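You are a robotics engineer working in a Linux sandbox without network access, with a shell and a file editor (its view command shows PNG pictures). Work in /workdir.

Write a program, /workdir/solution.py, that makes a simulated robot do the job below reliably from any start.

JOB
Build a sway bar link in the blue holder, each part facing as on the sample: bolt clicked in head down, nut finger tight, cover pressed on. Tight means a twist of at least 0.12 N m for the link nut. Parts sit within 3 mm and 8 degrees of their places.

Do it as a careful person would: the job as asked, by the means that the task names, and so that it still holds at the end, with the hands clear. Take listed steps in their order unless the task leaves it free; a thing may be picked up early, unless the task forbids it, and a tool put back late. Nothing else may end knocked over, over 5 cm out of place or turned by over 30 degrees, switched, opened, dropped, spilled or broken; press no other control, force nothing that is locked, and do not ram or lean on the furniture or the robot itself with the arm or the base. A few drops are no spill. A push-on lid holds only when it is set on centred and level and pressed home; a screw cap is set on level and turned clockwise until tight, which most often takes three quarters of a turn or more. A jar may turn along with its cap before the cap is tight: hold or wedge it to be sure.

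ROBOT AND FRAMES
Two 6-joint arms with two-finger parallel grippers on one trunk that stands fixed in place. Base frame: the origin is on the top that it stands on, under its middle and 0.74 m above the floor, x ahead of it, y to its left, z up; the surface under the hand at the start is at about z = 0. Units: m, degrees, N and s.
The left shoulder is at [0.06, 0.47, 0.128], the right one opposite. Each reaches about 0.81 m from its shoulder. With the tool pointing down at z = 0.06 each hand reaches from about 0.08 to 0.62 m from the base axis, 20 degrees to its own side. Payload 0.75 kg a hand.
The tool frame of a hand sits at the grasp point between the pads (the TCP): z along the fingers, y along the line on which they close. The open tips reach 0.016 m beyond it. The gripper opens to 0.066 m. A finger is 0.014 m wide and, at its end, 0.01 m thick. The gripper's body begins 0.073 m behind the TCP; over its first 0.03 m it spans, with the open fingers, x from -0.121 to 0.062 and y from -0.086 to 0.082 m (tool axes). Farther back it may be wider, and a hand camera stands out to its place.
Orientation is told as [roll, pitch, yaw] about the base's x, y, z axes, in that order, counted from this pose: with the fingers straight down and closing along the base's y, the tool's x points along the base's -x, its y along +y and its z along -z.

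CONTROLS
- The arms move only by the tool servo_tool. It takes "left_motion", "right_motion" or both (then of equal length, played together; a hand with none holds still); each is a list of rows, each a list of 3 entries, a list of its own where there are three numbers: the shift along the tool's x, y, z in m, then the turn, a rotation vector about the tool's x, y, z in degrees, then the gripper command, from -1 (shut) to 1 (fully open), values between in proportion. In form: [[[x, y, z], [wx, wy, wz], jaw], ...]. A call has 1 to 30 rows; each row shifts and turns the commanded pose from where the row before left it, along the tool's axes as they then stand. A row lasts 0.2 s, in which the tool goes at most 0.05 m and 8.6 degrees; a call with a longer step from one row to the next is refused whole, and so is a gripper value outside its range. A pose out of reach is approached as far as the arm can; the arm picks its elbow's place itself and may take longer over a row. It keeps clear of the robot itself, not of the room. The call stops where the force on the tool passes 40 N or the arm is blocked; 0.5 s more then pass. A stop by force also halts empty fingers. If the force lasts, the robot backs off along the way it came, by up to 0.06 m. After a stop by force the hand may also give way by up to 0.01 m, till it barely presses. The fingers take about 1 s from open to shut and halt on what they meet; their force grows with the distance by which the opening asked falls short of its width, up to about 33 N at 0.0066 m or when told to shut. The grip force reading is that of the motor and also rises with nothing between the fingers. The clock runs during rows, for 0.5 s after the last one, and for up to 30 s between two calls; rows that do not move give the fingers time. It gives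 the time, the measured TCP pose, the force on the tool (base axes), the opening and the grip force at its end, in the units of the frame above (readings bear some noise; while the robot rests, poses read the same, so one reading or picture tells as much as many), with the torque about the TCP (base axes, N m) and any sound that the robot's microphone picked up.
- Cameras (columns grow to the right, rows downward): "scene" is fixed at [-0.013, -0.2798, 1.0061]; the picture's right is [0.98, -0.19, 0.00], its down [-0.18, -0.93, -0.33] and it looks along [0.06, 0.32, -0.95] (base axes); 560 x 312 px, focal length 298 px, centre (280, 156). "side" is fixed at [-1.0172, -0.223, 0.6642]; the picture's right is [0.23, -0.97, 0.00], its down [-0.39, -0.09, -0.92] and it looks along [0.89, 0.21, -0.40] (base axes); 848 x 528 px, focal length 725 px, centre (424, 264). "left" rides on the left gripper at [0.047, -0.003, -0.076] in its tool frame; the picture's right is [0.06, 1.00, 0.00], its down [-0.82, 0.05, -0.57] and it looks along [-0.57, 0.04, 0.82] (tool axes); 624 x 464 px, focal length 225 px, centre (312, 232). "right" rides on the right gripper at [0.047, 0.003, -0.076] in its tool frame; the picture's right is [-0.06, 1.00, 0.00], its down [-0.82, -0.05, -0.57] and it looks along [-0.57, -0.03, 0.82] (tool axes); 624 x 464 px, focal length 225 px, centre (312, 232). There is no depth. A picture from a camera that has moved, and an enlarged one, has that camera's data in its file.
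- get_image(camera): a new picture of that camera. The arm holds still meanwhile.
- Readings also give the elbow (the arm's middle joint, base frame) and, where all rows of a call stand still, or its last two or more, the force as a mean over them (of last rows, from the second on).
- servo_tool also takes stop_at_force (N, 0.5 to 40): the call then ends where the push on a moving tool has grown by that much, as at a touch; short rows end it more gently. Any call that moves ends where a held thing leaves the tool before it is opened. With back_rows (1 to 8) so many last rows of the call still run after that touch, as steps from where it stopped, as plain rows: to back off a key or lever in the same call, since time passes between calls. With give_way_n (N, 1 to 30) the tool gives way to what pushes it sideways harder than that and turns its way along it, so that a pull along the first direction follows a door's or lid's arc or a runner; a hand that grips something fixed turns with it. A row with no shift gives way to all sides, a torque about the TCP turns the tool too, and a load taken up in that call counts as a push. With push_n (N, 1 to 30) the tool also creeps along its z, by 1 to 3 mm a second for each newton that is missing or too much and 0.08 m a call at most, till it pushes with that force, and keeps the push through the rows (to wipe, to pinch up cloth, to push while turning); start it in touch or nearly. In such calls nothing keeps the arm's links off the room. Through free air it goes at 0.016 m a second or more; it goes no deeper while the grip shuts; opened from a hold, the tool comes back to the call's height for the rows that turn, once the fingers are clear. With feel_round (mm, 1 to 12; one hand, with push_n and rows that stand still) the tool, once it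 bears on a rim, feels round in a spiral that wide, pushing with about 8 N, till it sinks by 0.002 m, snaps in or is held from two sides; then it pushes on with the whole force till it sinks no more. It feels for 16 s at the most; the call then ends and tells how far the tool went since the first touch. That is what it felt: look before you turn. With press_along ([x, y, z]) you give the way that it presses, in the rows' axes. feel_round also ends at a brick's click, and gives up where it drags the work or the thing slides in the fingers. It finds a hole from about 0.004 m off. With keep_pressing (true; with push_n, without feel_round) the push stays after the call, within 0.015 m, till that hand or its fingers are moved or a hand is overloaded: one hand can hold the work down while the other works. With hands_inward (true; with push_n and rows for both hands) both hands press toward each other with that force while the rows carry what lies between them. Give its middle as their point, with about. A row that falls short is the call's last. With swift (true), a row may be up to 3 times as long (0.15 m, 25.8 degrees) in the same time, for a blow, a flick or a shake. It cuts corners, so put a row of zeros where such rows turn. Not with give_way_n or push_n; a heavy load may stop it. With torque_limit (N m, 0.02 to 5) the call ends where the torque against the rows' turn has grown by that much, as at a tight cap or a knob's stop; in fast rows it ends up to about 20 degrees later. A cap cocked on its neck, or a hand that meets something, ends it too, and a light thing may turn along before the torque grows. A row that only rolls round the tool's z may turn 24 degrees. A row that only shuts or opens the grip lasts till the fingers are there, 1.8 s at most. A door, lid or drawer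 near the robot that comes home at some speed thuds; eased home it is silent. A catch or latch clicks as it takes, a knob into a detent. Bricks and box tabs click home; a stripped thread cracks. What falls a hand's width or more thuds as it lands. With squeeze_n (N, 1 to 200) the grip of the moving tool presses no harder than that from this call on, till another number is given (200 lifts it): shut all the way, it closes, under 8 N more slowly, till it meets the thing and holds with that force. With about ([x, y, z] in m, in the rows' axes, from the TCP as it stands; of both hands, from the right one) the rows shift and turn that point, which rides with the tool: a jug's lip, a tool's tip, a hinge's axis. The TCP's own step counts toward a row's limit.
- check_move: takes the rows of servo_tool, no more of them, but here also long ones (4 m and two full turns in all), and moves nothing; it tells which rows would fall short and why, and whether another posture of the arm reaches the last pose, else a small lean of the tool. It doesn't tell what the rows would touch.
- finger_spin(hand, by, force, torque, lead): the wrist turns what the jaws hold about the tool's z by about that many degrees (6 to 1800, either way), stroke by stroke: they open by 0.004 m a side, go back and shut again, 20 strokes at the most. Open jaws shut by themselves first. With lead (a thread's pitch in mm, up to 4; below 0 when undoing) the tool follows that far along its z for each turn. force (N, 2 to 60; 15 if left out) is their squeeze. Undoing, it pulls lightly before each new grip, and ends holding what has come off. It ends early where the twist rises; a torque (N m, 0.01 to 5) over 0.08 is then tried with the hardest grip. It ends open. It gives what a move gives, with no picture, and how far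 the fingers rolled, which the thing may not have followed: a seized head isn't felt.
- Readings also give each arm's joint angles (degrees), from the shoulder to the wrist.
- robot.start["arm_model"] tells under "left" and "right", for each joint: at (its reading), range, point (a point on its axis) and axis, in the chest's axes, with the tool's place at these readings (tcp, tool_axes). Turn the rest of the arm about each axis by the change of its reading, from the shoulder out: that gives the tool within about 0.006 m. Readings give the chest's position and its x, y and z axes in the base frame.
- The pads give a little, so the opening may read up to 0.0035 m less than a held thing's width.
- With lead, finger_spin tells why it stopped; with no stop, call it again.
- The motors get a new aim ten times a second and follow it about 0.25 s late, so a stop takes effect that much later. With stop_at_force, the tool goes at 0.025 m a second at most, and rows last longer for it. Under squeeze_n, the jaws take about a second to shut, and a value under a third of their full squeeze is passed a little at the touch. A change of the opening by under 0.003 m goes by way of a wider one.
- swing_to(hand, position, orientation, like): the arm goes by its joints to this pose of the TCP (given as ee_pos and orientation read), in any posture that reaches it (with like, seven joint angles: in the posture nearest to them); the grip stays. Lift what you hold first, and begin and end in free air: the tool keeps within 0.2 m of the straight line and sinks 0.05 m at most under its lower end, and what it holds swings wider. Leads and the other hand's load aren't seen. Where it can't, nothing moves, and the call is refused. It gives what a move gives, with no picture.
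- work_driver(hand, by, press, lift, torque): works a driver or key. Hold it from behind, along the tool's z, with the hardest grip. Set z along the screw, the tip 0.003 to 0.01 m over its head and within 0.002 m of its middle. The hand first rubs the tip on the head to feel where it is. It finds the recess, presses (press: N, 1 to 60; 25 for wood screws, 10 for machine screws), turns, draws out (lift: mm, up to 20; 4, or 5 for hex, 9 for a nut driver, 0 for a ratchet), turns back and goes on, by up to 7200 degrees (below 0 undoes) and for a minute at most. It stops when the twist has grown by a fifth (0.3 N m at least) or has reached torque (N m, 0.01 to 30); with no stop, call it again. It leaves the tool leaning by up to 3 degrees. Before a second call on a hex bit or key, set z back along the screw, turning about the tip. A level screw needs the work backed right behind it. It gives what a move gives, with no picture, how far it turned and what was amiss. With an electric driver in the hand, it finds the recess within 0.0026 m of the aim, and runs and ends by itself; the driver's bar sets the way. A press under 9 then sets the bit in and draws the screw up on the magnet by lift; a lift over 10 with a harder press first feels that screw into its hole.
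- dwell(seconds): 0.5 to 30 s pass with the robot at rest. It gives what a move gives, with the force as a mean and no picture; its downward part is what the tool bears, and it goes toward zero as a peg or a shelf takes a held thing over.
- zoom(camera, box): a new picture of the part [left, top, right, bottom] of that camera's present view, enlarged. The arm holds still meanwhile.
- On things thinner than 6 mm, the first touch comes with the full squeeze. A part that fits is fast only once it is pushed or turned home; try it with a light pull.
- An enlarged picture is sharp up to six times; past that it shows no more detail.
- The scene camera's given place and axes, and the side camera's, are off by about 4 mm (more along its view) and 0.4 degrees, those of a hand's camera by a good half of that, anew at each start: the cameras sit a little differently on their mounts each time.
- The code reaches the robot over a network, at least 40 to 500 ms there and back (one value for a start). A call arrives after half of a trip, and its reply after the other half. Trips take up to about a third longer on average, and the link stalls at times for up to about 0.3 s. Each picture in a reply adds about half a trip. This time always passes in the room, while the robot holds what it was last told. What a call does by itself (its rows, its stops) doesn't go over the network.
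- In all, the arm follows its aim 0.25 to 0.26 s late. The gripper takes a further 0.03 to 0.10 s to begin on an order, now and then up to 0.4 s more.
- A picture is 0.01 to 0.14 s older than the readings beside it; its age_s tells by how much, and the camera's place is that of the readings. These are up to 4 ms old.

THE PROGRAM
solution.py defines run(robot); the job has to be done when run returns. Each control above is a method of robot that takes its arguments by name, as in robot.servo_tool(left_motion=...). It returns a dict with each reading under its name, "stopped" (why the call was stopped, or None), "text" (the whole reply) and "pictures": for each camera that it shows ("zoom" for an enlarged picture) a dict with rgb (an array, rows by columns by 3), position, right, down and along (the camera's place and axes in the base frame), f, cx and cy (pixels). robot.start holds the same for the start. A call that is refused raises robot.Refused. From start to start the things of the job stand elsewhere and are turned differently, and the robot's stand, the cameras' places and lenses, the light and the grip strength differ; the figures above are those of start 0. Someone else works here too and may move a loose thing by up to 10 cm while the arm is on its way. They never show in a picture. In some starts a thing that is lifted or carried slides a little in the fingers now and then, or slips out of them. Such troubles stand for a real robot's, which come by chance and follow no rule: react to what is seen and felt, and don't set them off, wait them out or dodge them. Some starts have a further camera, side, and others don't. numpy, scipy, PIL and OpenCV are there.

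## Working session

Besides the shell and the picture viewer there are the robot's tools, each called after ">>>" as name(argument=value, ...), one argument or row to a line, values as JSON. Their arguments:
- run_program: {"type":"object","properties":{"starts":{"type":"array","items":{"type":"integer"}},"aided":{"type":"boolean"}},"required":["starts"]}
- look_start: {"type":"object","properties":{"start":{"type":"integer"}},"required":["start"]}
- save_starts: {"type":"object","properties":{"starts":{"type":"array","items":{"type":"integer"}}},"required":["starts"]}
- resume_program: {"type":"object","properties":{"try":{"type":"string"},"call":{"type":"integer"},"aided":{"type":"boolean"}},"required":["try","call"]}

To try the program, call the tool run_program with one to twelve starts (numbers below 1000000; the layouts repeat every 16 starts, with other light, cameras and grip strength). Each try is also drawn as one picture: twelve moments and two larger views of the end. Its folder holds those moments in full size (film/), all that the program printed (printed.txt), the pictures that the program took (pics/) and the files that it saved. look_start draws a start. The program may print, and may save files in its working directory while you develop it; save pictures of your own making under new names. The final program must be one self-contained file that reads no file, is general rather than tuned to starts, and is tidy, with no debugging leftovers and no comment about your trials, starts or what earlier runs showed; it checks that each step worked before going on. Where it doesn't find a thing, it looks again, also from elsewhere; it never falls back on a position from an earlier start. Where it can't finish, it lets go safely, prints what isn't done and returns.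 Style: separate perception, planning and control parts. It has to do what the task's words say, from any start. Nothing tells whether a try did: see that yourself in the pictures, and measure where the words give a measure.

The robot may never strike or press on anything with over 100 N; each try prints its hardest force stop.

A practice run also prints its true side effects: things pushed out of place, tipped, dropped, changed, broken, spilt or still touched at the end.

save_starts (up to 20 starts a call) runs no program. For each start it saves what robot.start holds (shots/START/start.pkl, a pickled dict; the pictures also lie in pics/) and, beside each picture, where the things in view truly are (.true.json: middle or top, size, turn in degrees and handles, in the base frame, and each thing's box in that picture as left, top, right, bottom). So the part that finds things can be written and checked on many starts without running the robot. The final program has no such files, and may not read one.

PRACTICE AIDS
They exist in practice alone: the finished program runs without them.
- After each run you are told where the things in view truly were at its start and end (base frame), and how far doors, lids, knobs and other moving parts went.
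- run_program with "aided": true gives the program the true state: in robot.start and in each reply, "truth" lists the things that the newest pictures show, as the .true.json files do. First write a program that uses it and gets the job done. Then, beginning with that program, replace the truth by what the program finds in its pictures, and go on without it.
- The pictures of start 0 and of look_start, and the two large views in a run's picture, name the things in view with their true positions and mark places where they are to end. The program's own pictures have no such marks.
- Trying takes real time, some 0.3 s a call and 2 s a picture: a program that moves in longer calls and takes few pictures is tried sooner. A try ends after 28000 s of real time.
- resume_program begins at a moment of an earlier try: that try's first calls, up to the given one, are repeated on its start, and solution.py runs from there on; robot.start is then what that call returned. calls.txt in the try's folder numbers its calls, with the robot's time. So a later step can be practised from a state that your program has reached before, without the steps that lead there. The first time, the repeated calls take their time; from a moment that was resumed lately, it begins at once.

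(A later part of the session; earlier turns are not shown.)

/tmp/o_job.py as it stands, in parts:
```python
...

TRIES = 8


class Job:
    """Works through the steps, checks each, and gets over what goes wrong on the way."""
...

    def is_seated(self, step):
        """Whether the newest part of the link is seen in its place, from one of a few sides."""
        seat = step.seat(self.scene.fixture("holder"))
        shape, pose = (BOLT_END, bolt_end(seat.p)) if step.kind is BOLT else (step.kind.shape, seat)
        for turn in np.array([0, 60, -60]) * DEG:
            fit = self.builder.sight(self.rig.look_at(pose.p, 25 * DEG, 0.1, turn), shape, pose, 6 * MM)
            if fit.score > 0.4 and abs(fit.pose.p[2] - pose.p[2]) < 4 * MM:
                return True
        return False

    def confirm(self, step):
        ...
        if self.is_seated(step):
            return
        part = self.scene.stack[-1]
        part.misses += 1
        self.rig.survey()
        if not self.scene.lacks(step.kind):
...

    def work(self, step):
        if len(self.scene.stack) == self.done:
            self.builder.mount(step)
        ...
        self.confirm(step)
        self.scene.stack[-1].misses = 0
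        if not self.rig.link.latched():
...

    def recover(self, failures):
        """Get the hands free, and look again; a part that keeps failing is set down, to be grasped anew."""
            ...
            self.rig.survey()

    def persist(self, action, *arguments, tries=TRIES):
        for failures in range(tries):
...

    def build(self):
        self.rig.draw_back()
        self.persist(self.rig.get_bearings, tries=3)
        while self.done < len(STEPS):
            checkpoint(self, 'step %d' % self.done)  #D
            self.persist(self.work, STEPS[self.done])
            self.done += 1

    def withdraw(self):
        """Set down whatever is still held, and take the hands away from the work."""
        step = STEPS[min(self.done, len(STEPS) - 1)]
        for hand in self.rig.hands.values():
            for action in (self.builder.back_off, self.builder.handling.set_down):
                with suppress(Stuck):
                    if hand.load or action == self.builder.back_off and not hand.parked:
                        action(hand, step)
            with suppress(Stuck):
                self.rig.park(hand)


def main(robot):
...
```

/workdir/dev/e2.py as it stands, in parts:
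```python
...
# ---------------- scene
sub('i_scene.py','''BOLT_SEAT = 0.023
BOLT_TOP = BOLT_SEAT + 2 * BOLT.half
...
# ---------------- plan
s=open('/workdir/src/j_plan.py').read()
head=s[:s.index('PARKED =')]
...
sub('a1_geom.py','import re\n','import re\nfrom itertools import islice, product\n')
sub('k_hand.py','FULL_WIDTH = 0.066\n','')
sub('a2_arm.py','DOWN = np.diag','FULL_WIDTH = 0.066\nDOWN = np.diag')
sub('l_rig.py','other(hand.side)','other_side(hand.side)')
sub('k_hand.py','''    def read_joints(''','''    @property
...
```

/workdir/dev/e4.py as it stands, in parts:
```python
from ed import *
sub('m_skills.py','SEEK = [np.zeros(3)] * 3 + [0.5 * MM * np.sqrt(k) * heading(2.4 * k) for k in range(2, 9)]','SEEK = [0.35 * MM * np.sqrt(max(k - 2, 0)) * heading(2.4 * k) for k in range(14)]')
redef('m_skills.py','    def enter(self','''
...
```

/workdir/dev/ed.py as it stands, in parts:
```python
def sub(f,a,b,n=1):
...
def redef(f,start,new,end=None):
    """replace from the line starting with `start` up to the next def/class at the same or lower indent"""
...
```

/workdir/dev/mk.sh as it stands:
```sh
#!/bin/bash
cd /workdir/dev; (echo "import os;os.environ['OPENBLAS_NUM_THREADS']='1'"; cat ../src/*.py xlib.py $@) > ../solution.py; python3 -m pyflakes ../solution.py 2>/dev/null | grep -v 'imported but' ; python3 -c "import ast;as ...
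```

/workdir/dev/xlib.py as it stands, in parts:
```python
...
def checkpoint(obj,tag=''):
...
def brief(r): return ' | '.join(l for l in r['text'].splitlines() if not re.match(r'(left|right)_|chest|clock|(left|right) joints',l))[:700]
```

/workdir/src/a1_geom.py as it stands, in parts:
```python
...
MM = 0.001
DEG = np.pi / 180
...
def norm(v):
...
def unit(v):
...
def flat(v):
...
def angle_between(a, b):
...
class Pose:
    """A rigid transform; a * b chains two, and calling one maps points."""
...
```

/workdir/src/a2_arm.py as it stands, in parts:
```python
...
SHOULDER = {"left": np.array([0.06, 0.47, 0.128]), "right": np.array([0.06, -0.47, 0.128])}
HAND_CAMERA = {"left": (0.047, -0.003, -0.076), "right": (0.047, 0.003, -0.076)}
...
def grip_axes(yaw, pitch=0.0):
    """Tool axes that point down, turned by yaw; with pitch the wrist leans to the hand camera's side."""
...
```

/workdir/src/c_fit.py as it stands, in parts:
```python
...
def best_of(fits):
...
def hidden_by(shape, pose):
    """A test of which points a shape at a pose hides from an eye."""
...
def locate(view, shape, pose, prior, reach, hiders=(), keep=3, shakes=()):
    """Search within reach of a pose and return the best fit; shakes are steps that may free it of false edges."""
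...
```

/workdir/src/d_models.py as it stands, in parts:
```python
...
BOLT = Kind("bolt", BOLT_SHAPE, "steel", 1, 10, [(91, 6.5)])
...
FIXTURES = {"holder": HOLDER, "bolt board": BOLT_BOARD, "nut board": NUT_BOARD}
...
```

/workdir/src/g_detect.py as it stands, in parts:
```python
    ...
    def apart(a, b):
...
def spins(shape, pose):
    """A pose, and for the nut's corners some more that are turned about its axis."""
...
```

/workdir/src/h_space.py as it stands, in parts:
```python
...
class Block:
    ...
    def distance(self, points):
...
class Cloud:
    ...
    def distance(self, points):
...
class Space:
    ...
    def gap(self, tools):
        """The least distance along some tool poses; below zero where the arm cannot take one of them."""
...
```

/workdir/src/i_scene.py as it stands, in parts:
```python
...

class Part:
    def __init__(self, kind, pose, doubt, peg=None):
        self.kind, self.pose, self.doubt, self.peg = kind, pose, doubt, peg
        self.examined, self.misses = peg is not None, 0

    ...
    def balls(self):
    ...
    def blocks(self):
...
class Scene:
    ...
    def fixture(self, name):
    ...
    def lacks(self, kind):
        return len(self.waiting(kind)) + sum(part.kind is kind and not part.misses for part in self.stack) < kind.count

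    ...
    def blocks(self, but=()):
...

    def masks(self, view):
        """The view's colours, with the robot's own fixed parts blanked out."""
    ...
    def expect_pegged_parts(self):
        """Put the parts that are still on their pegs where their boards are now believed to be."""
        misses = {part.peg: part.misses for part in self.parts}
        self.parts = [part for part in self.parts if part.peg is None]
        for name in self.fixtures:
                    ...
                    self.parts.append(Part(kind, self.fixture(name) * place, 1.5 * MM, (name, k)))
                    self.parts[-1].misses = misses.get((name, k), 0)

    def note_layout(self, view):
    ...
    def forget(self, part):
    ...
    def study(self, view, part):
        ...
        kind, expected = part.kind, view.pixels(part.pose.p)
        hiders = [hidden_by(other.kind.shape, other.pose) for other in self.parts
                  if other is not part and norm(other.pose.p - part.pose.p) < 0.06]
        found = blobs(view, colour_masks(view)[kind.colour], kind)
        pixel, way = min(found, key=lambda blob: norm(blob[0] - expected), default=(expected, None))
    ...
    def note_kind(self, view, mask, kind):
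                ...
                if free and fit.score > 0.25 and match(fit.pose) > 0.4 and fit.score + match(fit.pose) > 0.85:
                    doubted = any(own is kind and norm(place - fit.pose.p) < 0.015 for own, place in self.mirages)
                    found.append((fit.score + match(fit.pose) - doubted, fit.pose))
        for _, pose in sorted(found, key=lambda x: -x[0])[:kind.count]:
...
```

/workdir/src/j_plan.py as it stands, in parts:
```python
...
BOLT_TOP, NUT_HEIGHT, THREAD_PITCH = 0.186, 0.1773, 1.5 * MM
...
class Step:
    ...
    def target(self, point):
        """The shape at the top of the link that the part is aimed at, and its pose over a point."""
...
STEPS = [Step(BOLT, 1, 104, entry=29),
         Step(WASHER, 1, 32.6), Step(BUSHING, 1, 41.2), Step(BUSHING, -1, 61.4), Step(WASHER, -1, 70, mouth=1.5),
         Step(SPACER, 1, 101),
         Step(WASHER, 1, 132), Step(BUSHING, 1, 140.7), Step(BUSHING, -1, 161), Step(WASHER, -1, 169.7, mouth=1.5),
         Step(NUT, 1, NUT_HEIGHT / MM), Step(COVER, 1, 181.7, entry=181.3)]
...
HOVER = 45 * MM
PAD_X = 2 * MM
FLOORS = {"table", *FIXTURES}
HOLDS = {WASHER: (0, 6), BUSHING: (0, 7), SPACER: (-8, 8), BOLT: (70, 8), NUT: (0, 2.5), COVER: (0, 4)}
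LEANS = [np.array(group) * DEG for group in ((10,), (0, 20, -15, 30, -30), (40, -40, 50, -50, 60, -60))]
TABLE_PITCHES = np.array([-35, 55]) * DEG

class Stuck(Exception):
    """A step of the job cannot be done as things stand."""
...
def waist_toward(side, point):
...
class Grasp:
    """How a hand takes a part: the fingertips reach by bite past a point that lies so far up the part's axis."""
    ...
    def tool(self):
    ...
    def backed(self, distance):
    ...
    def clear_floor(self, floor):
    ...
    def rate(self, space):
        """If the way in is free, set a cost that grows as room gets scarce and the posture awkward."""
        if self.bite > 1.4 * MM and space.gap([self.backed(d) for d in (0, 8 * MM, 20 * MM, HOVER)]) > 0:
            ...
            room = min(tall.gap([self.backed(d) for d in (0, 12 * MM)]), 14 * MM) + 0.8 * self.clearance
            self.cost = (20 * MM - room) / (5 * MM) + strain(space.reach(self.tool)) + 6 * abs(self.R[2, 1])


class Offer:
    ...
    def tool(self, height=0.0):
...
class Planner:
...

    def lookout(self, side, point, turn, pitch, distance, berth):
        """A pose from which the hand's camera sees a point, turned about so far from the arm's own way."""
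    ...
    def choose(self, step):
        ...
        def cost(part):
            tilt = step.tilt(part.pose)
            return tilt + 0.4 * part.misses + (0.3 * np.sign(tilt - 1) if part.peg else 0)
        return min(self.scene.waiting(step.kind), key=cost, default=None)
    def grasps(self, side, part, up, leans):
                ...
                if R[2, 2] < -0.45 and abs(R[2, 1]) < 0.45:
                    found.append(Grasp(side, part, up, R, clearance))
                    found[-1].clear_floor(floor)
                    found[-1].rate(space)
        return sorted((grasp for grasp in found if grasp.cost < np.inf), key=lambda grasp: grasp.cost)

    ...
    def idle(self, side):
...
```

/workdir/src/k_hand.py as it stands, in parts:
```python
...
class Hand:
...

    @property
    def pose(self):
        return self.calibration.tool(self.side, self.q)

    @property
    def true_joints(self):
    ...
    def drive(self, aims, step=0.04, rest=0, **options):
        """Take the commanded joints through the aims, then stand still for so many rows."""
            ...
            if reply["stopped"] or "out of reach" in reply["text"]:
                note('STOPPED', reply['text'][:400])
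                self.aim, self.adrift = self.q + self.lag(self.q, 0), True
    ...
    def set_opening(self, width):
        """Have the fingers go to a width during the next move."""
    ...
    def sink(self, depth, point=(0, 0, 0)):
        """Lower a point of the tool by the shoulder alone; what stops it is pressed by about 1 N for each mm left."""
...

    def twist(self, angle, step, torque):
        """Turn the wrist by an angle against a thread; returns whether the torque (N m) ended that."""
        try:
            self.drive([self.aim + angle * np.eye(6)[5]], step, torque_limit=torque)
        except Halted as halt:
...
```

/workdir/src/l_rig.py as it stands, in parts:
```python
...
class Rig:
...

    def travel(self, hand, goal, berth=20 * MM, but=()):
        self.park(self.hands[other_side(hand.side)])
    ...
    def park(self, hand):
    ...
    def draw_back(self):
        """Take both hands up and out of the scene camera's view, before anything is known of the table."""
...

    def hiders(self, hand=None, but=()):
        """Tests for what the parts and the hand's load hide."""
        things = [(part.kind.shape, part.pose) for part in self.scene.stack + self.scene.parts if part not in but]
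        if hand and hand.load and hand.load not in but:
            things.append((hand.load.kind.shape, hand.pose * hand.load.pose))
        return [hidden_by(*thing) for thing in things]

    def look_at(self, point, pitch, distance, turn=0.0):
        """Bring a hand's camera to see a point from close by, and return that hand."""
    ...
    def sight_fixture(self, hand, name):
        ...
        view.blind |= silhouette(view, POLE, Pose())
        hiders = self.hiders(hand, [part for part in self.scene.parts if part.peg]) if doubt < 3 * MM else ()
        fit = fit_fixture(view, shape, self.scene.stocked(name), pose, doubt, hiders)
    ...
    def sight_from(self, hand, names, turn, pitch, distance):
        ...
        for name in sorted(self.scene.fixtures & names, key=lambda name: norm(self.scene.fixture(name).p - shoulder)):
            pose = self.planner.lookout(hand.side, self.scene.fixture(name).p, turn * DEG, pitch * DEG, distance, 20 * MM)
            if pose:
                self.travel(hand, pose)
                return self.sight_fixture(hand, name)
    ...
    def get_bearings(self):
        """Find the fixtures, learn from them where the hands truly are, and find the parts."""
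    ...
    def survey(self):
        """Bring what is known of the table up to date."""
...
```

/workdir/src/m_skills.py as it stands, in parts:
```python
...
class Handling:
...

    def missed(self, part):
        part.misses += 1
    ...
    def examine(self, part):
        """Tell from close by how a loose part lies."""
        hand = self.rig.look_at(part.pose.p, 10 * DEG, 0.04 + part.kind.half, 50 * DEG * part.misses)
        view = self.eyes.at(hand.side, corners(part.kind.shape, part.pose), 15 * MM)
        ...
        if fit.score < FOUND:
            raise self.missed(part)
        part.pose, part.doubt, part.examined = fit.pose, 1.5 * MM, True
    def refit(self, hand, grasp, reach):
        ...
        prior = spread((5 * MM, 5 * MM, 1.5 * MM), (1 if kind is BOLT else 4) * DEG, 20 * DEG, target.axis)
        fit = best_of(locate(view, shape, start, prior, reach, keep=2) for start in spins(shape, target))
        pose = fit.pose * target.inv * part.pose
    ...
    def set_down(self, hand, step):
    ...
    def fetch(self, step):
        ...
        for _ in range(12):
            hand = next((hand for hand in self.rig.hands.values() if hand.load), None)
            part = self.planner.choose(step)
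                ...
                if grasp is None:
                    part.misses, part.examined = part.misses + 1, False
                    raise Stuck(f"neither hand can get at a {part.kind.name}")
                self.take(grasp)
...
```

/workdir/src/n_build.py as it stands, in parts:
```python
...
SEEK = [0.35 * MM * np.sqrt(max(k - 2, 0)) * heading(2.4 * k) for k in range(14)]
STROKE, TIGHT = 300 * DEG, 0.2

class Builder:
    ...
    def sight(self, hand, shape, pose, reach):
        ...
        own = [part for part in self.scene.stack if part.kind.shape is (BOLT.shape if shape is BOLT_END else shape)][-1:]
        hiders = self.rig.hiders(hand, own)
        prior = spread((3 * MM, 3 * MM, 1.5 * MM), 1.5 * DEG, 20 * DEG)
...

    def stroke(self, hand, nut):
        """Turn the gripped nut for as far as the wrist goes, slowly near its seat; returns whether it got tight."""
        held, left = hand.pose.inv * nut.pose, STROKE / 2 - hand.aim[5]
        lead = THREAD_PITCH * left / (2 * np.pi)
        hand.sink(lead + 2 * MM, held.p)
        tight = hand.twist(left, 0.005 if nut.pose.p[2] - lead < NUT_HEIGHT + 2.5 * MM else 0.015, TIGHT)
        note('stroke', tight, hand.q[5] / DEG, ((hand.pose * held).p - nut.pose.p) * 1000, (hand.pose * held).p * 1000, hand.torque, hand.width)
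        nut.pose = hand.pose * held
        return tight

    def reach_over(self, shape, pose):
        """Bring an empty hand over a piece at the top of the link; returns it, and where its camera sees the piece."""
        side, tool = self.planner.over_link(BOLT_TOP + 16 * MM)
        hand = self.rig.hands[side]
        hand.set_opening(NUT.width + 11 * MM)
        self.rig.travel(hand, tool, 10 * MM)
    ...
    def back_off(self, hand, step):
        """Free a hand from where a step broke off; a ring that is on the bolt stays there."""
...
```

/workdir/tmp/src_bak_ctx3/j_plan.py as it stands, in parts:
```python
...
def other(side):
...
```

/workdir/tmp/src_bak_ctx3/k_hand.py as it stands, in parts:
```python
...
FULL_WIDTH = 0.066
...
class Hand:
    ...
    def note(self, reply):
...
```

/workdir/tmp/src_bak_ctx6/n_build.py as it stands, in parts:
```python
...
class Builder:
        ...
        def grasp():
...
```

```bash
cd /workdir/runs; cat $(ls -d 036*)/notes.txt | cut -c1-200
```

```text
[2] 24 -124.6 0.06 0.0001 0.1848 [] []  
[4] 48 -100.7 0.02 0.0001 0.1844 [] []  
[6] 72 -76.8 0.03 0.0001 0.1832 [] []  
[8] 80 -68.9 0.0 0.0001 0.1831 [] []  
[10] 88 -60.6 0.02 0.0001 0.1831 [] []  
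[12] 96 -52.6 0.03 0.0001 0.1831 [] []  
[14] 104 -44.7 0.07 0.0001 0.1831 [] []  
[16] 112 -36.7 0.06 0.0001 0.1824 [] []  
[18] 120 -28.7 0.06 0.0001 0.1821 [] []  
[20] 128 -20.7 0.07 0.0001 0.1801 [] []  
[22] 136 -12.7 0.0 0.0001 0.1827 [] []  
[24] 144 -4.6 0.03 0.0001 0.1828 [] []  
[26] 152 3.3 0.06 0.0001 0.1814 [] []  
[28] 160 11.2 0.01 0.0001 0.1814 [] []  
[30] 168 19.2 0.03 0.0001 0.1816 [] []  
[32] 176 27.2 0.04 0.0001 0.1815 [] []  
[34] 184 35.3 0.02 0.0001 0.1814 [] []  
[36] 192 43.4 0.04 0.0001 0.1819 [] []  
[38] 200 51.4 0.04 0.0001 0.1821 [] []  
[40] 208 59.2 0.06 0.0001 0.1815 [] []  
[42] 216 67.4 0.04 0.0001 0.1813 [] []  
[44] 224 75.4 0.05 0.0001 0.181 [] []  
[46] 232 83.3 0.02 0.0001 0.1812 [] []  
[48] 240 91.5 0.03 0.0001 0.1817 [] []  
[50] 248 99.3 0.02 0.0001 0.1819 [] []  
[52] 256 107.3 0.03 0.0001 0.1817 [] []  
```

```bash
cd /workdir/dev; cat > /tmp/e1.py <<'EOF'
import sys; sys.path.insert(0,'/workdir/dev')
from ed import *
redef('j_plan.py','    def lookout(self','''
    def blindness(self, side, tool, part):
        """How poorly a hand's camera would see a part: the share that is hidden, and more where looks have failed."""
        eye, points = tool(HAND_CAMERA[side]), part.balls[:, :3]
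        rays = points[:, None] + np.linspace(0, 1, 40)[:, None] * (eye - points)[:, None]
        hidden = np.zeros(len(points), bool)
        for block in self.scene.screens(part):
            hidden |= (block.distance(rays) < -block.berth).any(1)
        failed = sum(angle_between(flat(way), flat(eye - part.pose.p)) < 35 * DEG for way in self.scene.failed_looks(part))
        return hidden.mean() + 0.5 * failed

    def lookouts(self, side, point, turn, pitch, distance, berth):
        """Poses from which the hand's camera looks at a point, turned about so far from the arm's own way."""
        space = self.space(side, FULL_WIDTH)
        for change in np.array([0, 15, -15, 30, -30, 50, -50, 70, -70, 100, -100]) * DEG:
            R = grip_axes(waist_toward(side, point) + turn + change, pitch)
            poses = (Pose(R, point - back * unit(flat(point - SHOULDER[side])) - R[:, 2] * (distance + more)) for back, more
                     in ((0.03, 0), (0.0, 0), (0.06, 0), (0.03, 0.04), (0.03, -0.03), (0.1, 0), (0.0, 0.08)))
            yield from islice((pose for pose in poses if space.gap([pose]) > berth), 1)
''')
sub('j_plan.py','''                    found.append(Grasp(side, part, up, R, clearance))
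                    found[-1].clear_floor(floor)
                    found[-1].rate(space)
        return sorted((grasp for grasp in found if grasp.cost < np.inf), key=lambda grasp: grasp.cost)''','''                    grasp = Grasp(side, part, up, R, clearance)
                    grasp.clear_floor(floor)
                    if grasp.rate(space):
                        grasp.cost += 3 * self.blindness(side, grasp.backed(HOVER), part)
                        found.append(grasp)
        return sorted(found, key=lambda grasp: grasp.cost)''')
sub('j_plan.py','''        """If the way in is free, set a cost that grows as room gets scarce and the posture awkward."""''','''        """Whether the way in is free; if so, set a cost that grows as room gets scarce and the posture awkward."""''')
sub('j_plan.py',''' + 6 * abs(self.R[2, 1])
''',''' + 6 * abs(self.R[2, 1])
        return self.cost < np.inf
''')
sub('j_plan.py','tilt + 0.4 * part.misses +','tilt + 0.4 * len(self.scene.failed_looks(part)) +')
redef('l_rig.py','    def look_at(self','''
    def look_at(self, point, pitch, distance, turn=0.0, part=None):
        """Bring a hand's camera to see a point, and the part there, from close by; returns that hand."""
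        rated = []
        for side, hand in self.hands.items():
            effort = norm(flat(point - SHOULDER[side])) + 0.3 * self.planner.idle(side) + bool(hand.load)
            poses = self.planner.lookouts(side, point, turn, pitch, distance, 15 * MM)
            for rank, pose in enumerate(poses if part else islice(poses, 1)):
                blindness = self.planner.blindness(side, pose, part) if part else 0
                rated.append((effort + 0.02 * rank + blindness, hand, pose))
        if not rated:
            raise Stuck("neither hand's camera can be brought to the place")
        _, hand, pose = min(rated, key=lambda entry: entry[0])
        if not hand.load:
            hand.set_opening(FULL_WIDTH)
        self.travel(hand, pose, 15 * MM)
        return hand
''')
sub('l_rig.py','''            pose = self.planner.lookout(hand.side, self.scene.fixture(name).p, turn * DEG, pitch * DEG, distance, 20 * MM)
            if pose:
''','''            for pose in self.planner.lookouts(hand.side, self.scene.fixture(name).p, turn * DEG, pitch * DEG, distance, 20 * MM):
''')
sub('l_rig.py','''    def hiders(self, hand=None, but=()):
        """Tests for what the parts and the hand's load hide."""
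        things = [(part.kind.shape, part.pose) for part in self.scene.stack + self.scene.parts if part not in but]
        if hand and hand.load and hand.load not in but:
            things.append((hand.load.kind.shape, hand.pose * hand.load.pose))
        return [hidden_by(*thing) for thing in things]''','''    def hiders(self, hand, point, but=()):
        """Tests for what the hand's load and the parts about a point hide."""
        load = [hidden_by(hand.load.kind.shape, hand.pose * hand.load.pose)] if hand.load else []
        return load + self.scene.hiders(point, but)''')
sub('l_rig.py','self.hiders(hand, [part','self.hiders(hand, pose.p, [part')
sub('n_build.py','self.rig.hiders(hand, own)','self.rig.hiders(hand, pose.p, own)')
sub('i_scene.py','''    def masks(self, view):''','''    def screens(self, part):
        """The tall blocks near a part that may hide it."""
        return [block for block in self.blocks([part]) if block.name not in (*FLOORS, "peg")
                and norm(flat(block.pose.p - part.pose.p)) < 0.15]

    def hiders(self, point, but=()):
        return [hidden_by(part.kind.shape, part.pose) for part in self.stack + self.parts
                if part not in but and norm(flat(part.pose.p - point)) < 0.12]

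    def failed_looks(self, part):
        """The ways from which such a part was not found at this place."""
        return [eye - place for kind, place, eye in self.mirages if kind is part.kind and norm(place - part.pose.p) < 0.015]

    def masks(self, view):''')
sub('i_scene.py','''        hiders = [hidden_by(other.kind.shape, other.pose) for other in self.parts
                  if other is not part and norm(other.pose.p - part.pose.p) < 0.06]
''','''        hiders = self.hiders(part.pose.p, [part])
''')
sub('i_scene.py','''                    doubted = any(own is kind and norm(place - fit.pose.p) < 0.015 for own, place in self.mirages)
''','''                    doubted = 0.4 * len(self.failed_looks(Part(kind, fit.pose, 0.0)))
''')
sub('i_scene.py','''        misses = {part.peg: part.misses for part in self.parts}
''','')
sub('i_scene.py','''                    self.parts[-1].misses = misses.get((name, k), 0)
''','')
sub('i_scene.py','self.examined, self.misses = peg is not None, 0','self.examined, self.unseen = peg is not None, False')
sub('i_scene.py','not part.misses for','not part.unseen for')
sub('i_scene.py','''class Part:''','''FLOORS = {"table", *FIXTURES}


class Part:''')
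sub('j_plan.py','FLOORS = {"table", *FIXTURES}\n','')
redef('m_skills.py','    def missed(self','''
    def missed(self, hand, part):
        """Note that a part is not there for a hand; one on a peg is given up only after some more looks."""
        self.scene.mirages.append((part.kind, part.pose.p, hand.pose(HAND_CAMERA[hand.side])))
        if part.peg is None or len(self.scene.failed_looks(part)) > 1:
            self.scene.forget(part)
        return Stuck(f"a {part.kind.name} is not where it was seen")
''')
sub('m_skills.py','self.missed(part)','self.missed(hand, part)',0)
sub('m_skills.py','0.04 + part.kind.half, 50 * DEG * part.misses)','0.04 + part.kind.half, part=part)')
sub('m_skills.py','''        fit = best_of(locate(view, shape, start, prior, reach, keep=2) for start in spins(shape, target))''','''        hiders = self.scene.hiders(target.p, [part])
        fit = best_of(locate(view, shape, start, prior, reach, hiders, keep=2) for start in spins(shape, target))''')
sub('m_skills.py','''                    part.misses, part.examined = part.misses + 1, False
''','''                    part.examined = False
''')
redef('n_build.py','    def stroke(self','''
    def stroke(self, hand, nut):
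        """Turn the gripped nut for as far as the wrist goes; returns whether it resisted before that.

        A tight nut stops the wrist by its torque or, if the grip is too weak for that, forces the pads apart."""
        held, narrowest, resists = hand.pose.inv * nut.pose, hand.width, False
        hand.sink(THREAD_PITCH + 1.3 * MM, held.p)
        while hand.aim[5] < STROKE / 2 and not resists:
            resists = hand.twist(TWIST_STEP, MOST_TORQUE) or hand.width > narrowest + 1 * MM
            narrowest = min(narrowest, hand.width)
            note('   twist %.0f %.2f %.1f %.1f' % (hand.q[5] / DEG, hand.torque[2], hand.width * 1000, hand.pose.p[2] * 1000))
        note('stroke', resists, hand.q[5] / DEG, ((hand.pose * held).p - nut.pose.p) * 1000, (hand.pose * held).p * 1000, hand.torque, hand.width)
        nut.pose = hand.pose * held
        return resists
''')
sub('n_build.py','STROKE, TIGHT = 300 * DEG, 0.2','STROKE, TWIST_STEP, MOST_TORQUE = 300 * DEG, 17 * DEG, 0.3')
sub('k_hand.py','def twist(self, angle, step, torque):','def twist(self, angle, torque):')
sub('k_hand.py','self.drive([self.aim + angle * np.eye(6)[5]], step, torque_limit=torque)','self.drive([self.aim + angle * np.eye(6)[5]], torque_limit=torque)')
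sub('k_hand.py',"note('STOPPED', reply['text'][:400])","note('STOPPED', brief(reply))")
sub('o_job.py','''        part = self.scene.stack[-1]
        part.misses += 1
''','''        self.scene.stack[-1].unseen = True
''')
sub('o_job.py','self.scene.stack[-1].misses = 0','self.scene.stack[-1].unseen = False')
redef('o_job.py','    def recover(self','''
    def free_hands(self):
        for hand in self.rig.hands.values():
            if hand.adrift or not hand.parked:
                self.builder.back_off(hand, self.step)

    def recover(self, failures):
        """Look again for what was lost; a part that keeps failing is set down, to be grasped anew."""
        hand = self.rig.loaded_hand()
        if hand is None:
            self.rig.survey()
        elif failures % 3 == 0 and self.step.kind is not BOLT:
            self.builder.handling.set_down(hand, self.step)
''')
redef('o_job.py','    def persist(self','''
    def persist(self, action, tries):
        """Try an action, which is told how often it has failed, until it works."""
        for failures in range(tries):
            try:
                if failures:
                    self.free_hands()
                return action(failures)
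            except Stuck as trouble:
                note('TROUBLE', trouble)
                if failures == tries - 1:
                    raise
                print(f"Trying again: {trouble}.")
''')
redef('o_job.py','    def build(self','''
    def build(self):
        self.rig.draw_back()
        self.persist(lambda failures: self.rig.get_bearings(), 3)
        while self.done < len(STEPS):
            checkpoint(self, 'step %d' % self.done)  #D
            self.persist(self.work, 10)
            self.done += 1
''')
redef('o_job.py','    def withdraw(self','''
    def withdraw(self):
        """Set down whatever is still held, and take the hands away from the work."""
        with suppress(Stuck):
            self.free_hands()
        for hand in self.rig.hands.values():
            with suppress(Stuck):
                if hand.load:
                    self.builder.handling.set_down(hand, self.step)
            with suppress(Stuck):
                self.rig.park(hand)
''')
sub('o_job.py','''    def work(self, step):
''','''    def work(self, failures):
        step = self.step
        if failures:
            self.recover(failures)
''')
sub('o_job.py','''    def is_seated(self''','''    @property
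    def step(self):
        return STEPS[min(self.done, len(STEPS) - 1)]

    def is_seated(self''')
sub('o_job.py','TRIES = 8\n\n\n','')
sub('l_rig.py','''    def travel(self''','''    def loaded_hand(self):
        return next((hand for hand in self.hands.values() if hand.load), None)

    def travel(self''')
sub('m_skills.py','hand = next((hand for hand in self.rig.hands.values() if hand.load), None)','hand = self.rig.loaded_hand()')
EOF
python3 /tmp/e1.py; grep -n 'misses' ../src/*.py; ./mk.sh y5.py; cd ../runs;  for s in 81 83 86 88; do echo $s $(grep -B1 'CHECKPOINT step' 031_start$s/notes.txt | grep sight | awk '{print $3"/"$4}'); done
```

```text
81 0.7/152 0.81/373 0.69/376 0.76/228 0.82/310 0.73/258 0.74/406 0.71/381 0.79/228 0.78/314 0.62/184
83 0.64/152 0.77/383 0.6/361 0.68/222 0.73/305 0.61/240 0.71/396 0.68/375 0.7/230 0.75/298 0.59/182
86 0.5/148 0.71/383 0.61/379 0.69/229 0.71/303
88 0.65/148 0.75/384 0.69/363 0.76/228 0.77/294 0.74/266 0.73/386 0.7/354 0.72/216 0.74/298 0.63/183
```

>>> run_program(
  starts=[80,82,84,85,87,89,90,92],
)

```text
start 80: the program ran to its end; ended at 562 s after 454 calls; force stops 0; side effects: none; picture: runs/037_start80/film.png
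truly, at the start (base frame, m): dished washer middle [0.058, 0.124, 0.023], turned -73.0 degrees; red bushing middle [-0.071, 0.221, 0.014], turned -158.0 degrees; red bushing middle [0.008, -0.259, 0.029], turned -66.0 degrees; dished washer middle [0.153, -0.267, 0.018], turned -66.0 degrees; black spacer middle [0.097, -0.028, 0.036], turned 175.0 degrees; dished washer middle [0.068, -0.233, 0.023], turned -66.0 degrees; red bushing middle [0.056, -0.181, 0.01], turned 121.0 degrees; red bushing middle [0.12, 0.143, 0.029], turned -73.0 degrees; dished washer middle [-0.023, 0.167, 0.018], turned -73.0 degrees; long link bolt middle [0.101, 0.205, 0.091], turned -73.0 degrees; link nut middle [0.034, -0.319, 0.023], turned -66.0 degrees; yellow nut cover middle [0.074, -0.344, 0.018], turned -62.0 degrees; sample link middle [0.29, -0.14, 0.094], turned -90.0 degrees; sample sign middle [0.29, -0.265, 0.023], turned -90.0 degrees; washer fluid jug middle [0.49, -0.52, 0.135], turned -82.0 degrees; bolt board middle [0.048, 0.158, 0.017], turned -73.0 degrees
truly, at the end (base frame, m): dished washer middle [0.058, 0.124, 0.023], turned -73.0 degrees; red bushing middle [-0.071, 0.221, 0.014], turned -158.0 degrees; red bushing middle [0.008, -0.259, 0.029], turned -66.0 degrees; dished washer middle [0.153, -0.267, 0.018], turned -66.0 degrees; black spacer middle [0.097, -0.028, 0.036], turned 175.0 degrees; dished washer middle [0.068, -0.233, 0.023], turned -66.0 degrees; red bushing middle [0.056, -0.181, 0.01], turned 121.0 degrees; red bushing middle [0.12, 0.143, 0.029], turned -73.0 degrees; dished washer middle [-0.023, 0.167, 0.018], turned -73.0 degrees; long link bolt middle [0.1, 0.206, 0.091], turned -81.0 degrees; link nut middle [0.034, -0.319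, 0.023], turned -66.0 degrees; yellow nut cover middle [0.074, -0.344, 0.018], turned -62.0 degrees; washer fluid jug middle [0.49, -0.52, 0.135], turned -82.0 degrees; sample sign middle [0.29, -0.265, 0.023], turned -90.0 degrees; grease tube middle [0.49, 0.31, 0.075], turned -96.0 degrees; nut board middle [0.082, -0.265, 0.013], turned -66.0 degrees
Trying again: the bolt has slipped out of the fingers.
Trying again: no bolt is found.
Trying again: no bolt is found.
Trying again: no bolt is found.
Trying again: no bolt is found.
Trying again: no bolt is found.
Trying again: no bolt is found.
Trying again: no bolt is found.
Trying again: no bolt is found.
Stopped, because no bolt is found. Not done: bolt, washer, bushing, bushing, washer, spacer, washer, bushing, bushing, washer, nut, cover

start 82: the program ran to its end; ended at 1206 s after 701 calls; force stops 1, the hardest at 44 N; side effects: none; picture: runs/037_start82/film.png
truly, at the start (base frame, m): dished washer middle [0.22, 0.199, 0.023], turned -91.0 degrees; red bushing middle [0.158, 0.321, 0.013], turned -36.0 degrees; red bushing middle [0.025, -0.16, 0.029], turned -89.0 degrees; dished washer middle [0.157, -0.222, 0.018], turned -89.0 degrees; black spacer middle [0.201, 0.361, 0.028], turned -152.0 degrees; dished washer middle [0.09, -0.158, 0.023], turned -89.0 degrees; red bushing middle [0.252, 0.042, 0.01], turned 127.0 degrees; red bushing middle [0.285, 0.198, 0.029], turned -91.0 degrees; dished washer middle [0.156, 0.266, 0.018], turned -91.0 degrees; long link bolt middle [0.286, 0.263, 0.091], turned -91.0 degrees; link nut middle [0.027, -0.225, 0.023], turned -89.0 degrees; yellow nut cover middle [0.149, 0.029, 0.017], turned -130.0 degrees; sample link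 middle [0.34, -0.04, 0.094], turned -90.0 degrees; sample sign middle [0.34, -0.165, 0.023], turned -90.0 degrees; bolt board middle [0.221, 0.234, 0.017], turned -91.0 degrees; nut board middle [0.091, -0.193, 0.013], turned -89.0 degrees
truly, at the end (base frame, m): dished washer middle [0.12, 0.05, 0.032], turned -112.0 degrees; red bushing middle [0.12, 0.05, 0.041], turned -3.0 degrees; red bushing middle [0.12, 0.05, 0.161], turned 170.0 degrees; dished washer middle [0.12, 0.05, 0.17], turned -179.0 degrees; black spacer middle [0.121, 0.05, 0.101], turned 130.0 degrees; dished washer middle [0.12, 0.05, 0.132], turned -139.0 degrees; red bushing middle [0.12, 0.05, 0.141], turned 78.0 degrees; red bushing middle [0.12, 0.05, 0.062], turned -146.0 degrees; dished washer middle [0.12, 0.05, 0.07], turned -117.0 degrees; long link bolt middle [0.12, 0.05, 0.104], turned -151.0 degrees; link nut middle [0.12, 0.05, 0.178], turned -103.0 degrees; yellow nut cover middle [0.12, 0.05, 0.183], turned -173.0 degrees; washer fluid jug middle [0.54, -0.42, 0.135], turned -82.0 degrees; grease tube middle [0.54, 0.41, 0.075], turned -96.0 degrees; bolt board middle [0.219, 0.236, 0.017], turned -91.0 degrees; sample sign middle [0.34, -0.165, 0.023], turned -90.0 degrees
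Trying again: the left arm was stopped: stopped in row 7 (left hand): the force on the tool passed its limit at 44 N (the readings are from after the stop); the commanded pose is now the measured one.
The link is built: bolt clicked in, nut tight, cover pressed on.

start 84: the program ran to its end; ended at 1567 s after 858 calls; force stops 0; side effects: none; picture: runs/037_start84/film.png
truly, at the start (base frame, m): dished washer middle [0.18, -0.207, 0.023], turned 80.0 degrees; red bushing middle [-0.032, -0.18, 0.01], turned 134.0 degrees; red bushing middle [0.154, 0.136, 0.029], turned 95.0 degrees; dished washer middle [0.019, 0.19, 0.018], turned 95.0 degrees; black spacer middle [0.271, -0.338, 0.028], turned -67.0 degrees; dished washer middle [0.089, 0.13, 0.023], turned 95.0 degrees; red bushing middle [0.098, 0.289, 0.01], turned -42.0 degrees; red bushing middle [0.116, -0.196, 0.029], turned 80.0 degrees; dished washer middle [0.232, -0.283, 0.018], turned 80.0 degrees; long link bolt middle [0.104, -0.26, 0.091], turned 80.0 degrees; link nut middle [0.148, 0.2, 0.023], turned 95.0 degrees; yellow nut cover middle [0.104, -0.034, 0.017], turned 92.0 degrees; bolt board middle [0.174, -0.242, 0.017], turned 80.0 degrees; nut board middle [0.086, 0.165, 0.013], turned 95.0 degrees
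truly, at the end (base frame, m): dished washer middle [0.13, 0.0, 0.032], turned 80.0 degrees; red bushing middle [0.13, 0.0, 0.041], turned 124.0 degrees; red bushing middle [0.13, 0.0, 0.161], turned 78.0 degrees; dished washer middle [0.131, 0.0, 0.17], turned 98.0 degrees; black spacer middle [0.13, 0.0, 0.101], turned -10.0 degrees; dished washer middle [0.129, -0.001, 0.132], turned 100.0 degrees; red bushing middle [0.13, 0.0, 0.141], turned -12.0 degrees; red bushing middle [0.13, 0.0, 0.062], turned 75.0 degrees; dished washer middle [0.13, 0.0, 0.07], turned 128.0 degrees; long link bolt middle [0.13, 0.0, 0.104], turned 90.0 degrees; link nut middle [0.13, 0.0, 0.178], turned 15.0 degrees; yellow nut cover middle [0.13, 0.0, 0.183], turned 161.0 degrees; bolt board middle [0.174, -0.242, 0.017], turned 80.0 degrees; nut board middle [0.086, 0.165, 0.013], turned 95.0 degrees
Trying again: the bushing has turned in the fingers.
Trying again: a pose lies beyond the right arm's reach.
The link is built: bolt clicked in, nut tight, cover pressed on.

start 85: the program ran to its end; ended at 1271 s after 667 calls; force stops 0; side effects: none; picture: runs/037_start85/film.png
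truly, at the start (base frame, m): dished washer middle [0.157, 0.109, 0.023], turned -105.0 degrees; red bushing middle [0.14, 0.189, 0.023], turned -177.0 degrees; red bushing middle [0.082, -0.226, 0.029], turned -126.0 degrees; dished washer middle [0.149, -0.355, 0.018], turned -126.0 degrees; black spacer middle [0.2, -0.063, 0.008], turned 179.0 degrees; dished washer middle [0.135, -0.264, 0.023], turned -126.0 degrees; red bushing middle [0.211, -0.313, 0.019], turned -92.0 degrees; red bushing middle [0.219, 0.092, 0.029], turned -105.0 degrees; dished washer middle [0.111, 0.189, 0.018], turned -105.0 degrees; long link bolt middle [0.237, 0.154, 0.091], turned -105.0 degrees; link nut middle [0.044, -0.278, 0.023], turned -126.0 degrees; yellow nut cover middle [0.246, -0.066, 0.009], turned 59.0 degrees; grease tube middle [0.54, 0.31, 0.075], turned -96.0 degrees; washer fluid jug middle [0.54, -0.52, 0.135], turned -82.0 degrees; sample sign middle [0.34, -0.265, 0.023], turned -90.0 degrees; sample link middle [0.34, -0.14, 0.094], turned -90.0 degrees
truly, at the end (base frame, m): dished washer middle [0.12, -0.05, 0.032], turned -103.0 degrees; red bushing middle [0.12, -0.05, 0.141], turned 112.0 degrees; red bushing middle [0.12, -0.05, 0.161], turned -139.0 degrees; dished washer middle [0.12, -0.05, 0.17], turned -108.0 degrees; black spacer middle [0.12, -0.05, 0.101], turned -175.0 degrees; dished washer middle [0.12, -0.05, 0.132], turned -133.0 degrees; red bushing middle [0.12, -0.05, 0.041], turned -39.0 degrees; red bushing middle [0.12, -0.05, 0.062], turned -125.0 degrees; dished washer middle [0.12, -0.049, 0.07], turned 164.0 degrees; long link bolt middle [0.12, -0.05, 0.104], turned -151.0 degrees; link nut middle [0.12, -0.05, 0.178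], turned -104.0 degrees; yellow nut cover middle [0.12, -0.05, 0.183], turned 50.0 degrees; washer fluid jug middle [0.54, -0.52, 0.135], turned -82.0 degrees; sample sign middle [0.34, -0.265, 0.023], turned -90.0 degrees; nut board middle [0.113, -0.295, 0.013], turned -126.0 degrees; grease tube middle [0.54, 0.31, 0.075], turned -96.0 degrees
The link is built: bolt clicked in, nut tight, cover pressed on.

start 87: the program ran to its end; ended at 962 s after 566 calls; force stops 0; side effects: none; picture: runs/037_start87/film.png
truly, at the start (base frame, m): dished washer middle [0.192, 0.128, 0.023], turned -70.0 degrees; red bushing middle [0.087, 0.22, 0.013], turned -145.0 degrees; red bushing middle [0.046, -0.245, 0.029], turned -108.0 degrees; dished washer middle [0.15, -0.346, 0.018], turned -108.0 degrees; black spacer middle [0.215, -0.086, 0.028], turned 139.0 degrees; dished washer middle [0.108, -0.265, 0.023], turned -108.0 degrees; red bushing middle [0.091, -0.087, 0.018], turned 58.0 degrees; red bushing middle [0.253, 0.15, 0.029], turned -70.0 degrees; dished washer middle [0.108, 0.167, 0.018], turned -70.0 degrees; long link bolt middle [0.231, 0.211, 0.091], turned -70.0 degrees; link nut middle [0.026, -0.307, 0.023], turned -108.0 degrees; yellow nut cover middle [0.115, -0.155, 0.009], turned 145.0 degrees; sample link middle [0.29, -0.14, 0.094], turned -90.0 degrees; sample sign middle [0.29, -0.265, 0.023], turned -90.0 degrees; bolt board middle [0.18, 0.161, 0.017], turned -70.0 degrees; grease tube middle [0.49, 0.31, 0.075], turned -96.0 degrees
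truly, at the end (base frame, m): dished washer middle [0.07, -0.05, 0.032], turned -61.0 degrees; red bushing middle [0.07, -0.05, 0.141], turned -35.0 degrees; red bushing middle [0.07, -0.049, 0.161], turned -111.0 degrees; dished washer middle [0.15, -0.348, 0.018], turned -108.0 degrees; black spacer middle [0.07, -0.05, 0.101], turned -136.0 degrees; dished washer middle [0.07, -0.049, 0.132], turned -119.0 degrees; red bushing middle [0.07, -0.05, 0.041], turned 180.0 degrees; red bushing middle [0.07, -0.049, 0.061], turned -89.0 degrees; dished washer middle [0.07, -0.05, 0.07], turned -83.0 degrees; long link bolt middle [0.07, -0.05, 0.104], turned -89.0 degrees; link nut middle [0.027, -0.308, 0.023], turned -108.0 degrees; yellow nut cover middle [0.115, -0.155, 0.009], turned 145.0 degrees; washer fluid jug middle [0.49, -0.52, 0.135], turned -82.0 degrees; sample sign middle [0.29, -0.265, 0.023], turned -90.0 degrees; nut board middle [0.098, -0.299, 0.013], turned -108.0 degrees; grease tube middle [0.49, 0.31, 0.075], turned -96.0 degrees
Trying again: the right arm was stopped: out of reach.
Trying again: the right arm was stopped: out of reach.
Trying again: the right arm was stopped: out of reach.
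Trying again: the right arm was stopped: out of reach.
Trying again: the right arm was stopped: out of reach.
Trying again: the right arm was stopped: out of reach.
Trying again: the right arm was stopped: out of reach.
Trying again: the right arm was stopped: out of reach.
Trying again: the right arm was stopped: out of reach.
Stopped, because the right arm was stopped: out of reach. Not done: washer, nut, cover

start 89: the program ran to its end; ended at 824 s after 464 calls; force stops 0; side effects: none; picture: runs/037_start89/film.png
truly, at the start (base frame, m): dished washer middle [0.125, 0.144, 0.023], turned -60.0 degrees; red bushing middle [0.273, 0.05, 0.01], turned 171.0 degrees; red bushing middle [0.032, -0.17, 0.029], turned -109.0 degrees; dished washer middle [0.132, -0.274, 0.018], turned -109.0 degrees; black spacer middle [0.219, -0.094, 0.028], turned -145.0 degrees; dished washer middle [0.093, -0.191, 0.023], turned -109.0 degrees; red bushing middle [0.098, 0.046, 0.01], turned 55.0 degrees; red bushing middle [0.181, 0.177, 0.029], turned -60.0 degrees; dished washer middle [0.036, 0.168, 0.018], turned -60.0 degrees; long link bolt middle [0.149, 0.233, 0.091], turned -60.0 degrees; link nut middle [0.01, -0.231, 0.023], turned -109.0 degrees; yellow nut cover middle [0.254, -0.148, 0.009], turned 23.0 degrees; sample link middle [0.34, -0.14, 0.094], turned -90.0 degrees; sample sign middle [0.34, -0.265, 0.023], turned -90.0 degrees; grease tube middle [0.54, 0.31, 0.075], turned -96.0 degrees; bolt board middle [0.108, 0.175, 0.017], turned -60.0 degrees
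truly, at the end (base frame, m): dished washer middle [0.12, -0.05, 0.032], turned -64.0 degrees; red bushing middle [0.12, -0.05, 0.041], turned -178.0 degrees; red bushing middle [0.12, -0.05, 0.161], turned -131.0 degrees; dished washer middle [0.12, -0.05, 0.17], turned -99.0 degrees; black spacer middle [0.12, -0.051, 0.101], turned -138.0 degrees; dished washer middle [0.12, -0.05, 0.132], turned -130.0 degrees; red bushing middle [0.12, -0.05, 0.141], turned 56.0 degrees; red bushing middle [0.12, -0.05, 0.061], turned -77.0 degrees; dished washer middle [0.12, -0.051, 0.07], turned -49.0 degrees; long link bolt middle [0.12, -0.05, 0.104], turned -92.0 degrees; link nut middle [0.12, -0.05, 0.186], turned 134.0 degrees; yellow nut cover middle [0.254, -0.148, 0.009], turned 23.0 degrees; nut board middle [0.081, -0.224, 0.013], turned -109.0 degrees; sample link middle [0.34, -0.14, 0.094], turned -90.0 degrees; bolt board middle [0.108, 0.175, 0.017], turned -60.0 degrees; sample sign middle [0.34, -0.265, 0.023], turned -90.0 degrees
Trying again: the right arm was stopped: stopped in row 23 (right hand): the held thing left the tool; the commanded pose is now the measured one.
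Trying again: servo_tool was refused: row 2 steps farther than a row can; nothing moved.
Trying again: servo_tool was refused: row 2 steps farther than a row can; nothing moved.
Trying again: servo_tool was refused: row 2 steps farther than a row can; nothing moved.
Trying again: servo_tool was refused: row 2 steps farther than a row can; nothing moved.
Trying again: servo_tool was refused: row 2 steps farther than a row can; nothing moved.
Trying again: servo_tool was refused: row 2 steps farther than a row can; nothing moved.
Trying again: servo_tool was refused: row 2 steps farther than a row can; nothing moved.
Trying again: servo_tool was refused: row 2 steps farther than a row can; nothing moved.
Stopped, because servo_tool was refused: row 2 steps farther than a row can; nothing moved. Not done: nut, cover

start 90: the program ran to its end; ended at 1145 s after 714 calls; force stops 1, the hardest at 40 N; side effects: none; picture: runs/037_start90/film.png
truly, at the start (base frame, m): dished washer middle [0.205, 0.226, 0.023], turned -114.0 degrees; red bushing middle [0.325, 0.345, 0.01], turned 83.0 degrees; red bushing middle [0.105, -0.14, 0.029], turned -95.0 degrees; dished washer middle [0.23, -0.216, 0.018], turned -95.0 degrees; black spacer middle [0.194, 0.039, 0.028], turned 16.0 degrees; dished washer middle [0.17, -0.146, 0.023], turned -95.0 degrees; red bushing middle [0.137, 0.027, 0.018], turned 167.0 degrees; red bushing middle [0.264, 0.199, 0.029], turned -114.0 degrees; dished washer middle [0.172, 0.311, 0.018], turned -114.0 degrees; long link bolt middle [0.291, 0.259, 0.091], turned -114.0 degrees; link nut middle [0.1, -0.205, 0.023], turned -95.0 degrees; yellow nut cover middle [0.211, -0.012, 0.009], turned -140.0 degrees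; sample link middle [0.34, -0.04, 0.094], turned -90.0 degrees; sample sign middle [0.34, -0.165, 0.023], turned -90.0 degrees; bolt board middle [0.219, 0.258, 0.017], turned -114.0 degrees; grease tube middle [0.54, 0.41, 0.075], turned -96.0 degrees
truly, at the end (base frame, m): dished washer middle [0.12, 0.051, 0.032], turned -139.0 degrees; red bushing middle [0.12, 0.05, 0.141], turned -42.0 degrees; red bushing middle [0.12, 0.05, 0.161], turned -87.0 degrees; dished washer middle [0.12, 0.05, 0.17], turned -76.0 degrees; black spacer middle [0.12, 0.05, 0.101], turned 54.0 degrees; dished washer middle [0.12, 0.05, 0.132], turned -107.0 degrees; red bushing middle [0.12, 0.049, 0.041], turned 120.0 degrees; red bushing middle [0.12, 0.05, 0.062], turned -136.0 degrees; dished washer middle [0.12, 0.05, 0.07], turned -119.0 degrees; long link bolt middle [0.12, 0.05, 0.104], turned -150.0 degrees; link nut middle [0.12, 0.05, 0.178], turned -35.0 degrees; yellow nut cover middle [0.12, 0.05, 0.183], turned -147.0 degrees; washer fluid jug middle [0.54, -0.42, 0.135], turned -82.0 degrees; bolt board middle [0.218, 0.26, 0.017], turned -114.0 degrees; grease tube middle [0.54, 0.41, 0.075], turned -96.0 degrees; sample sign middle [0.34, -0.165, 0.023], turned -90.0 degrees
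Trying again: the right arm was stopped: stopped in row 1 (right hand): the force on the tool passed its limit at 40 N (the readings are from after the stop); the commanded pose is now the measured one.
The link is built: bolt clicked in, nut tight, cover pressed on.

start 92: the program ran to its end; ended at 936 s after 606 calls; force stops 0; side effects: none; picture: runs/037_start92/film.png
truly, at the start (base frame, m): dished washer middle [0.073, 0.175, 0.023], turned -70.0 degrees; red bushing middle [0.258, 0.123, 0.01], turned -98.0 degrees; red bushing middle [0.077, -0.154, 0.029], turned -76.0 degrees; dished washer middle [0.219, -0.187, 0.018], turned -76.0 degrees; black spacer middle [0.056, 0.061, 0.008], turned 74.0 degrees; dished washer middle [0.14, -0.139, 0.023], turned -76.0 degrees; red bushing middle [0.189, -0.185, 0.023], turned -99.0 degrees; red bushing middle [0.135, 0.197, 0.029], turned -70.0 degrees; dished washer middle [-0.01, 0.215, 0.018], turned -70.0 degrees; long link bolt middle [0.113, 0.258, 0.091], turned -70.0 degrees; link nut middle [0.093, -0.218, 0.023], turned -76.0 degrees; yellow nut cover middle [0.329, 0.107, 0.009], turned 10.0 degrees; sample link middle [0.34, -0.04, 0.094], turned -90.0 degrees; sample sign middle [0.34, -0.165, 0.023], turned -90.0 degrees; nut board middle [0.149, -0.173, 0.013], turned -76.0 degrees; bolt board middle [0.062, 0.208, 0.017], turned -70.0 degrees
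truly, at the end (base frame, m): dished washer middle [0.12, 0.049, 0.132], turned -79.0 degrees; red bushing middle [0.12, 0.05, 0.041], turned -130.0 degrees; red bushing middle [0.12, 0.049, 0.061], turned -82.0 degrees; dished washer middle [0.12, 0.05, 0.07], turned -2.0 degrees; black spacer middle [0.12, 0.049, 0.101], turned -119.0 degrees; dished washer middle [0.119, 0.05, 0.032], turned -86.0 degrees; red bushing middle [0.12, 0.05, 0.141], turned -44.0 degrees; red bushing middle [0.12, 0.05, 0.161], turned -80.0 degrees; dished washer middle [0.12, 0.049, 0.17], turned -49.0 degrees; long link bolt middle [0.12, 0.05, 0.104], turned -91.0 degrees; link nut middle [0.12, 0.05, 0.187], turned -118.0 degrees; yellow nut cover middle [0.329, 0.107, 0.009], turned 10.0 degrees; washer fluid jug middle [0.54, -0.42, 0.135], turned -82.0 degrees; grease tube middle [0.54, 0.41, 0.075], turned -96.0 degrees; sample sign middle [0.34, -0.165, 0.023], turned -90.0 degrees; nut board middle [0.149, -0.174, 0.013], turned -76.0 degrees
Trying again: the right arm was stopped: stopped in row 18 (right hand): the held thing left the tool; the commanded pose is now the measured one.
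Trying again: a nut is not where it was seen.
Trying again: a nut is not where it was seen.
Trying again: a nut is not where it was seen.
Trying again: a nut is not where it was seen.
Trying again: a nut is not where it was seen.
Trying again: a nut is not where it was seen.
Trying again: neither hand can get at a nut.
Trying again: neither hand can get at a nut.
Stopped, because a nut is not where it was seen. Not done: nut, cover
```

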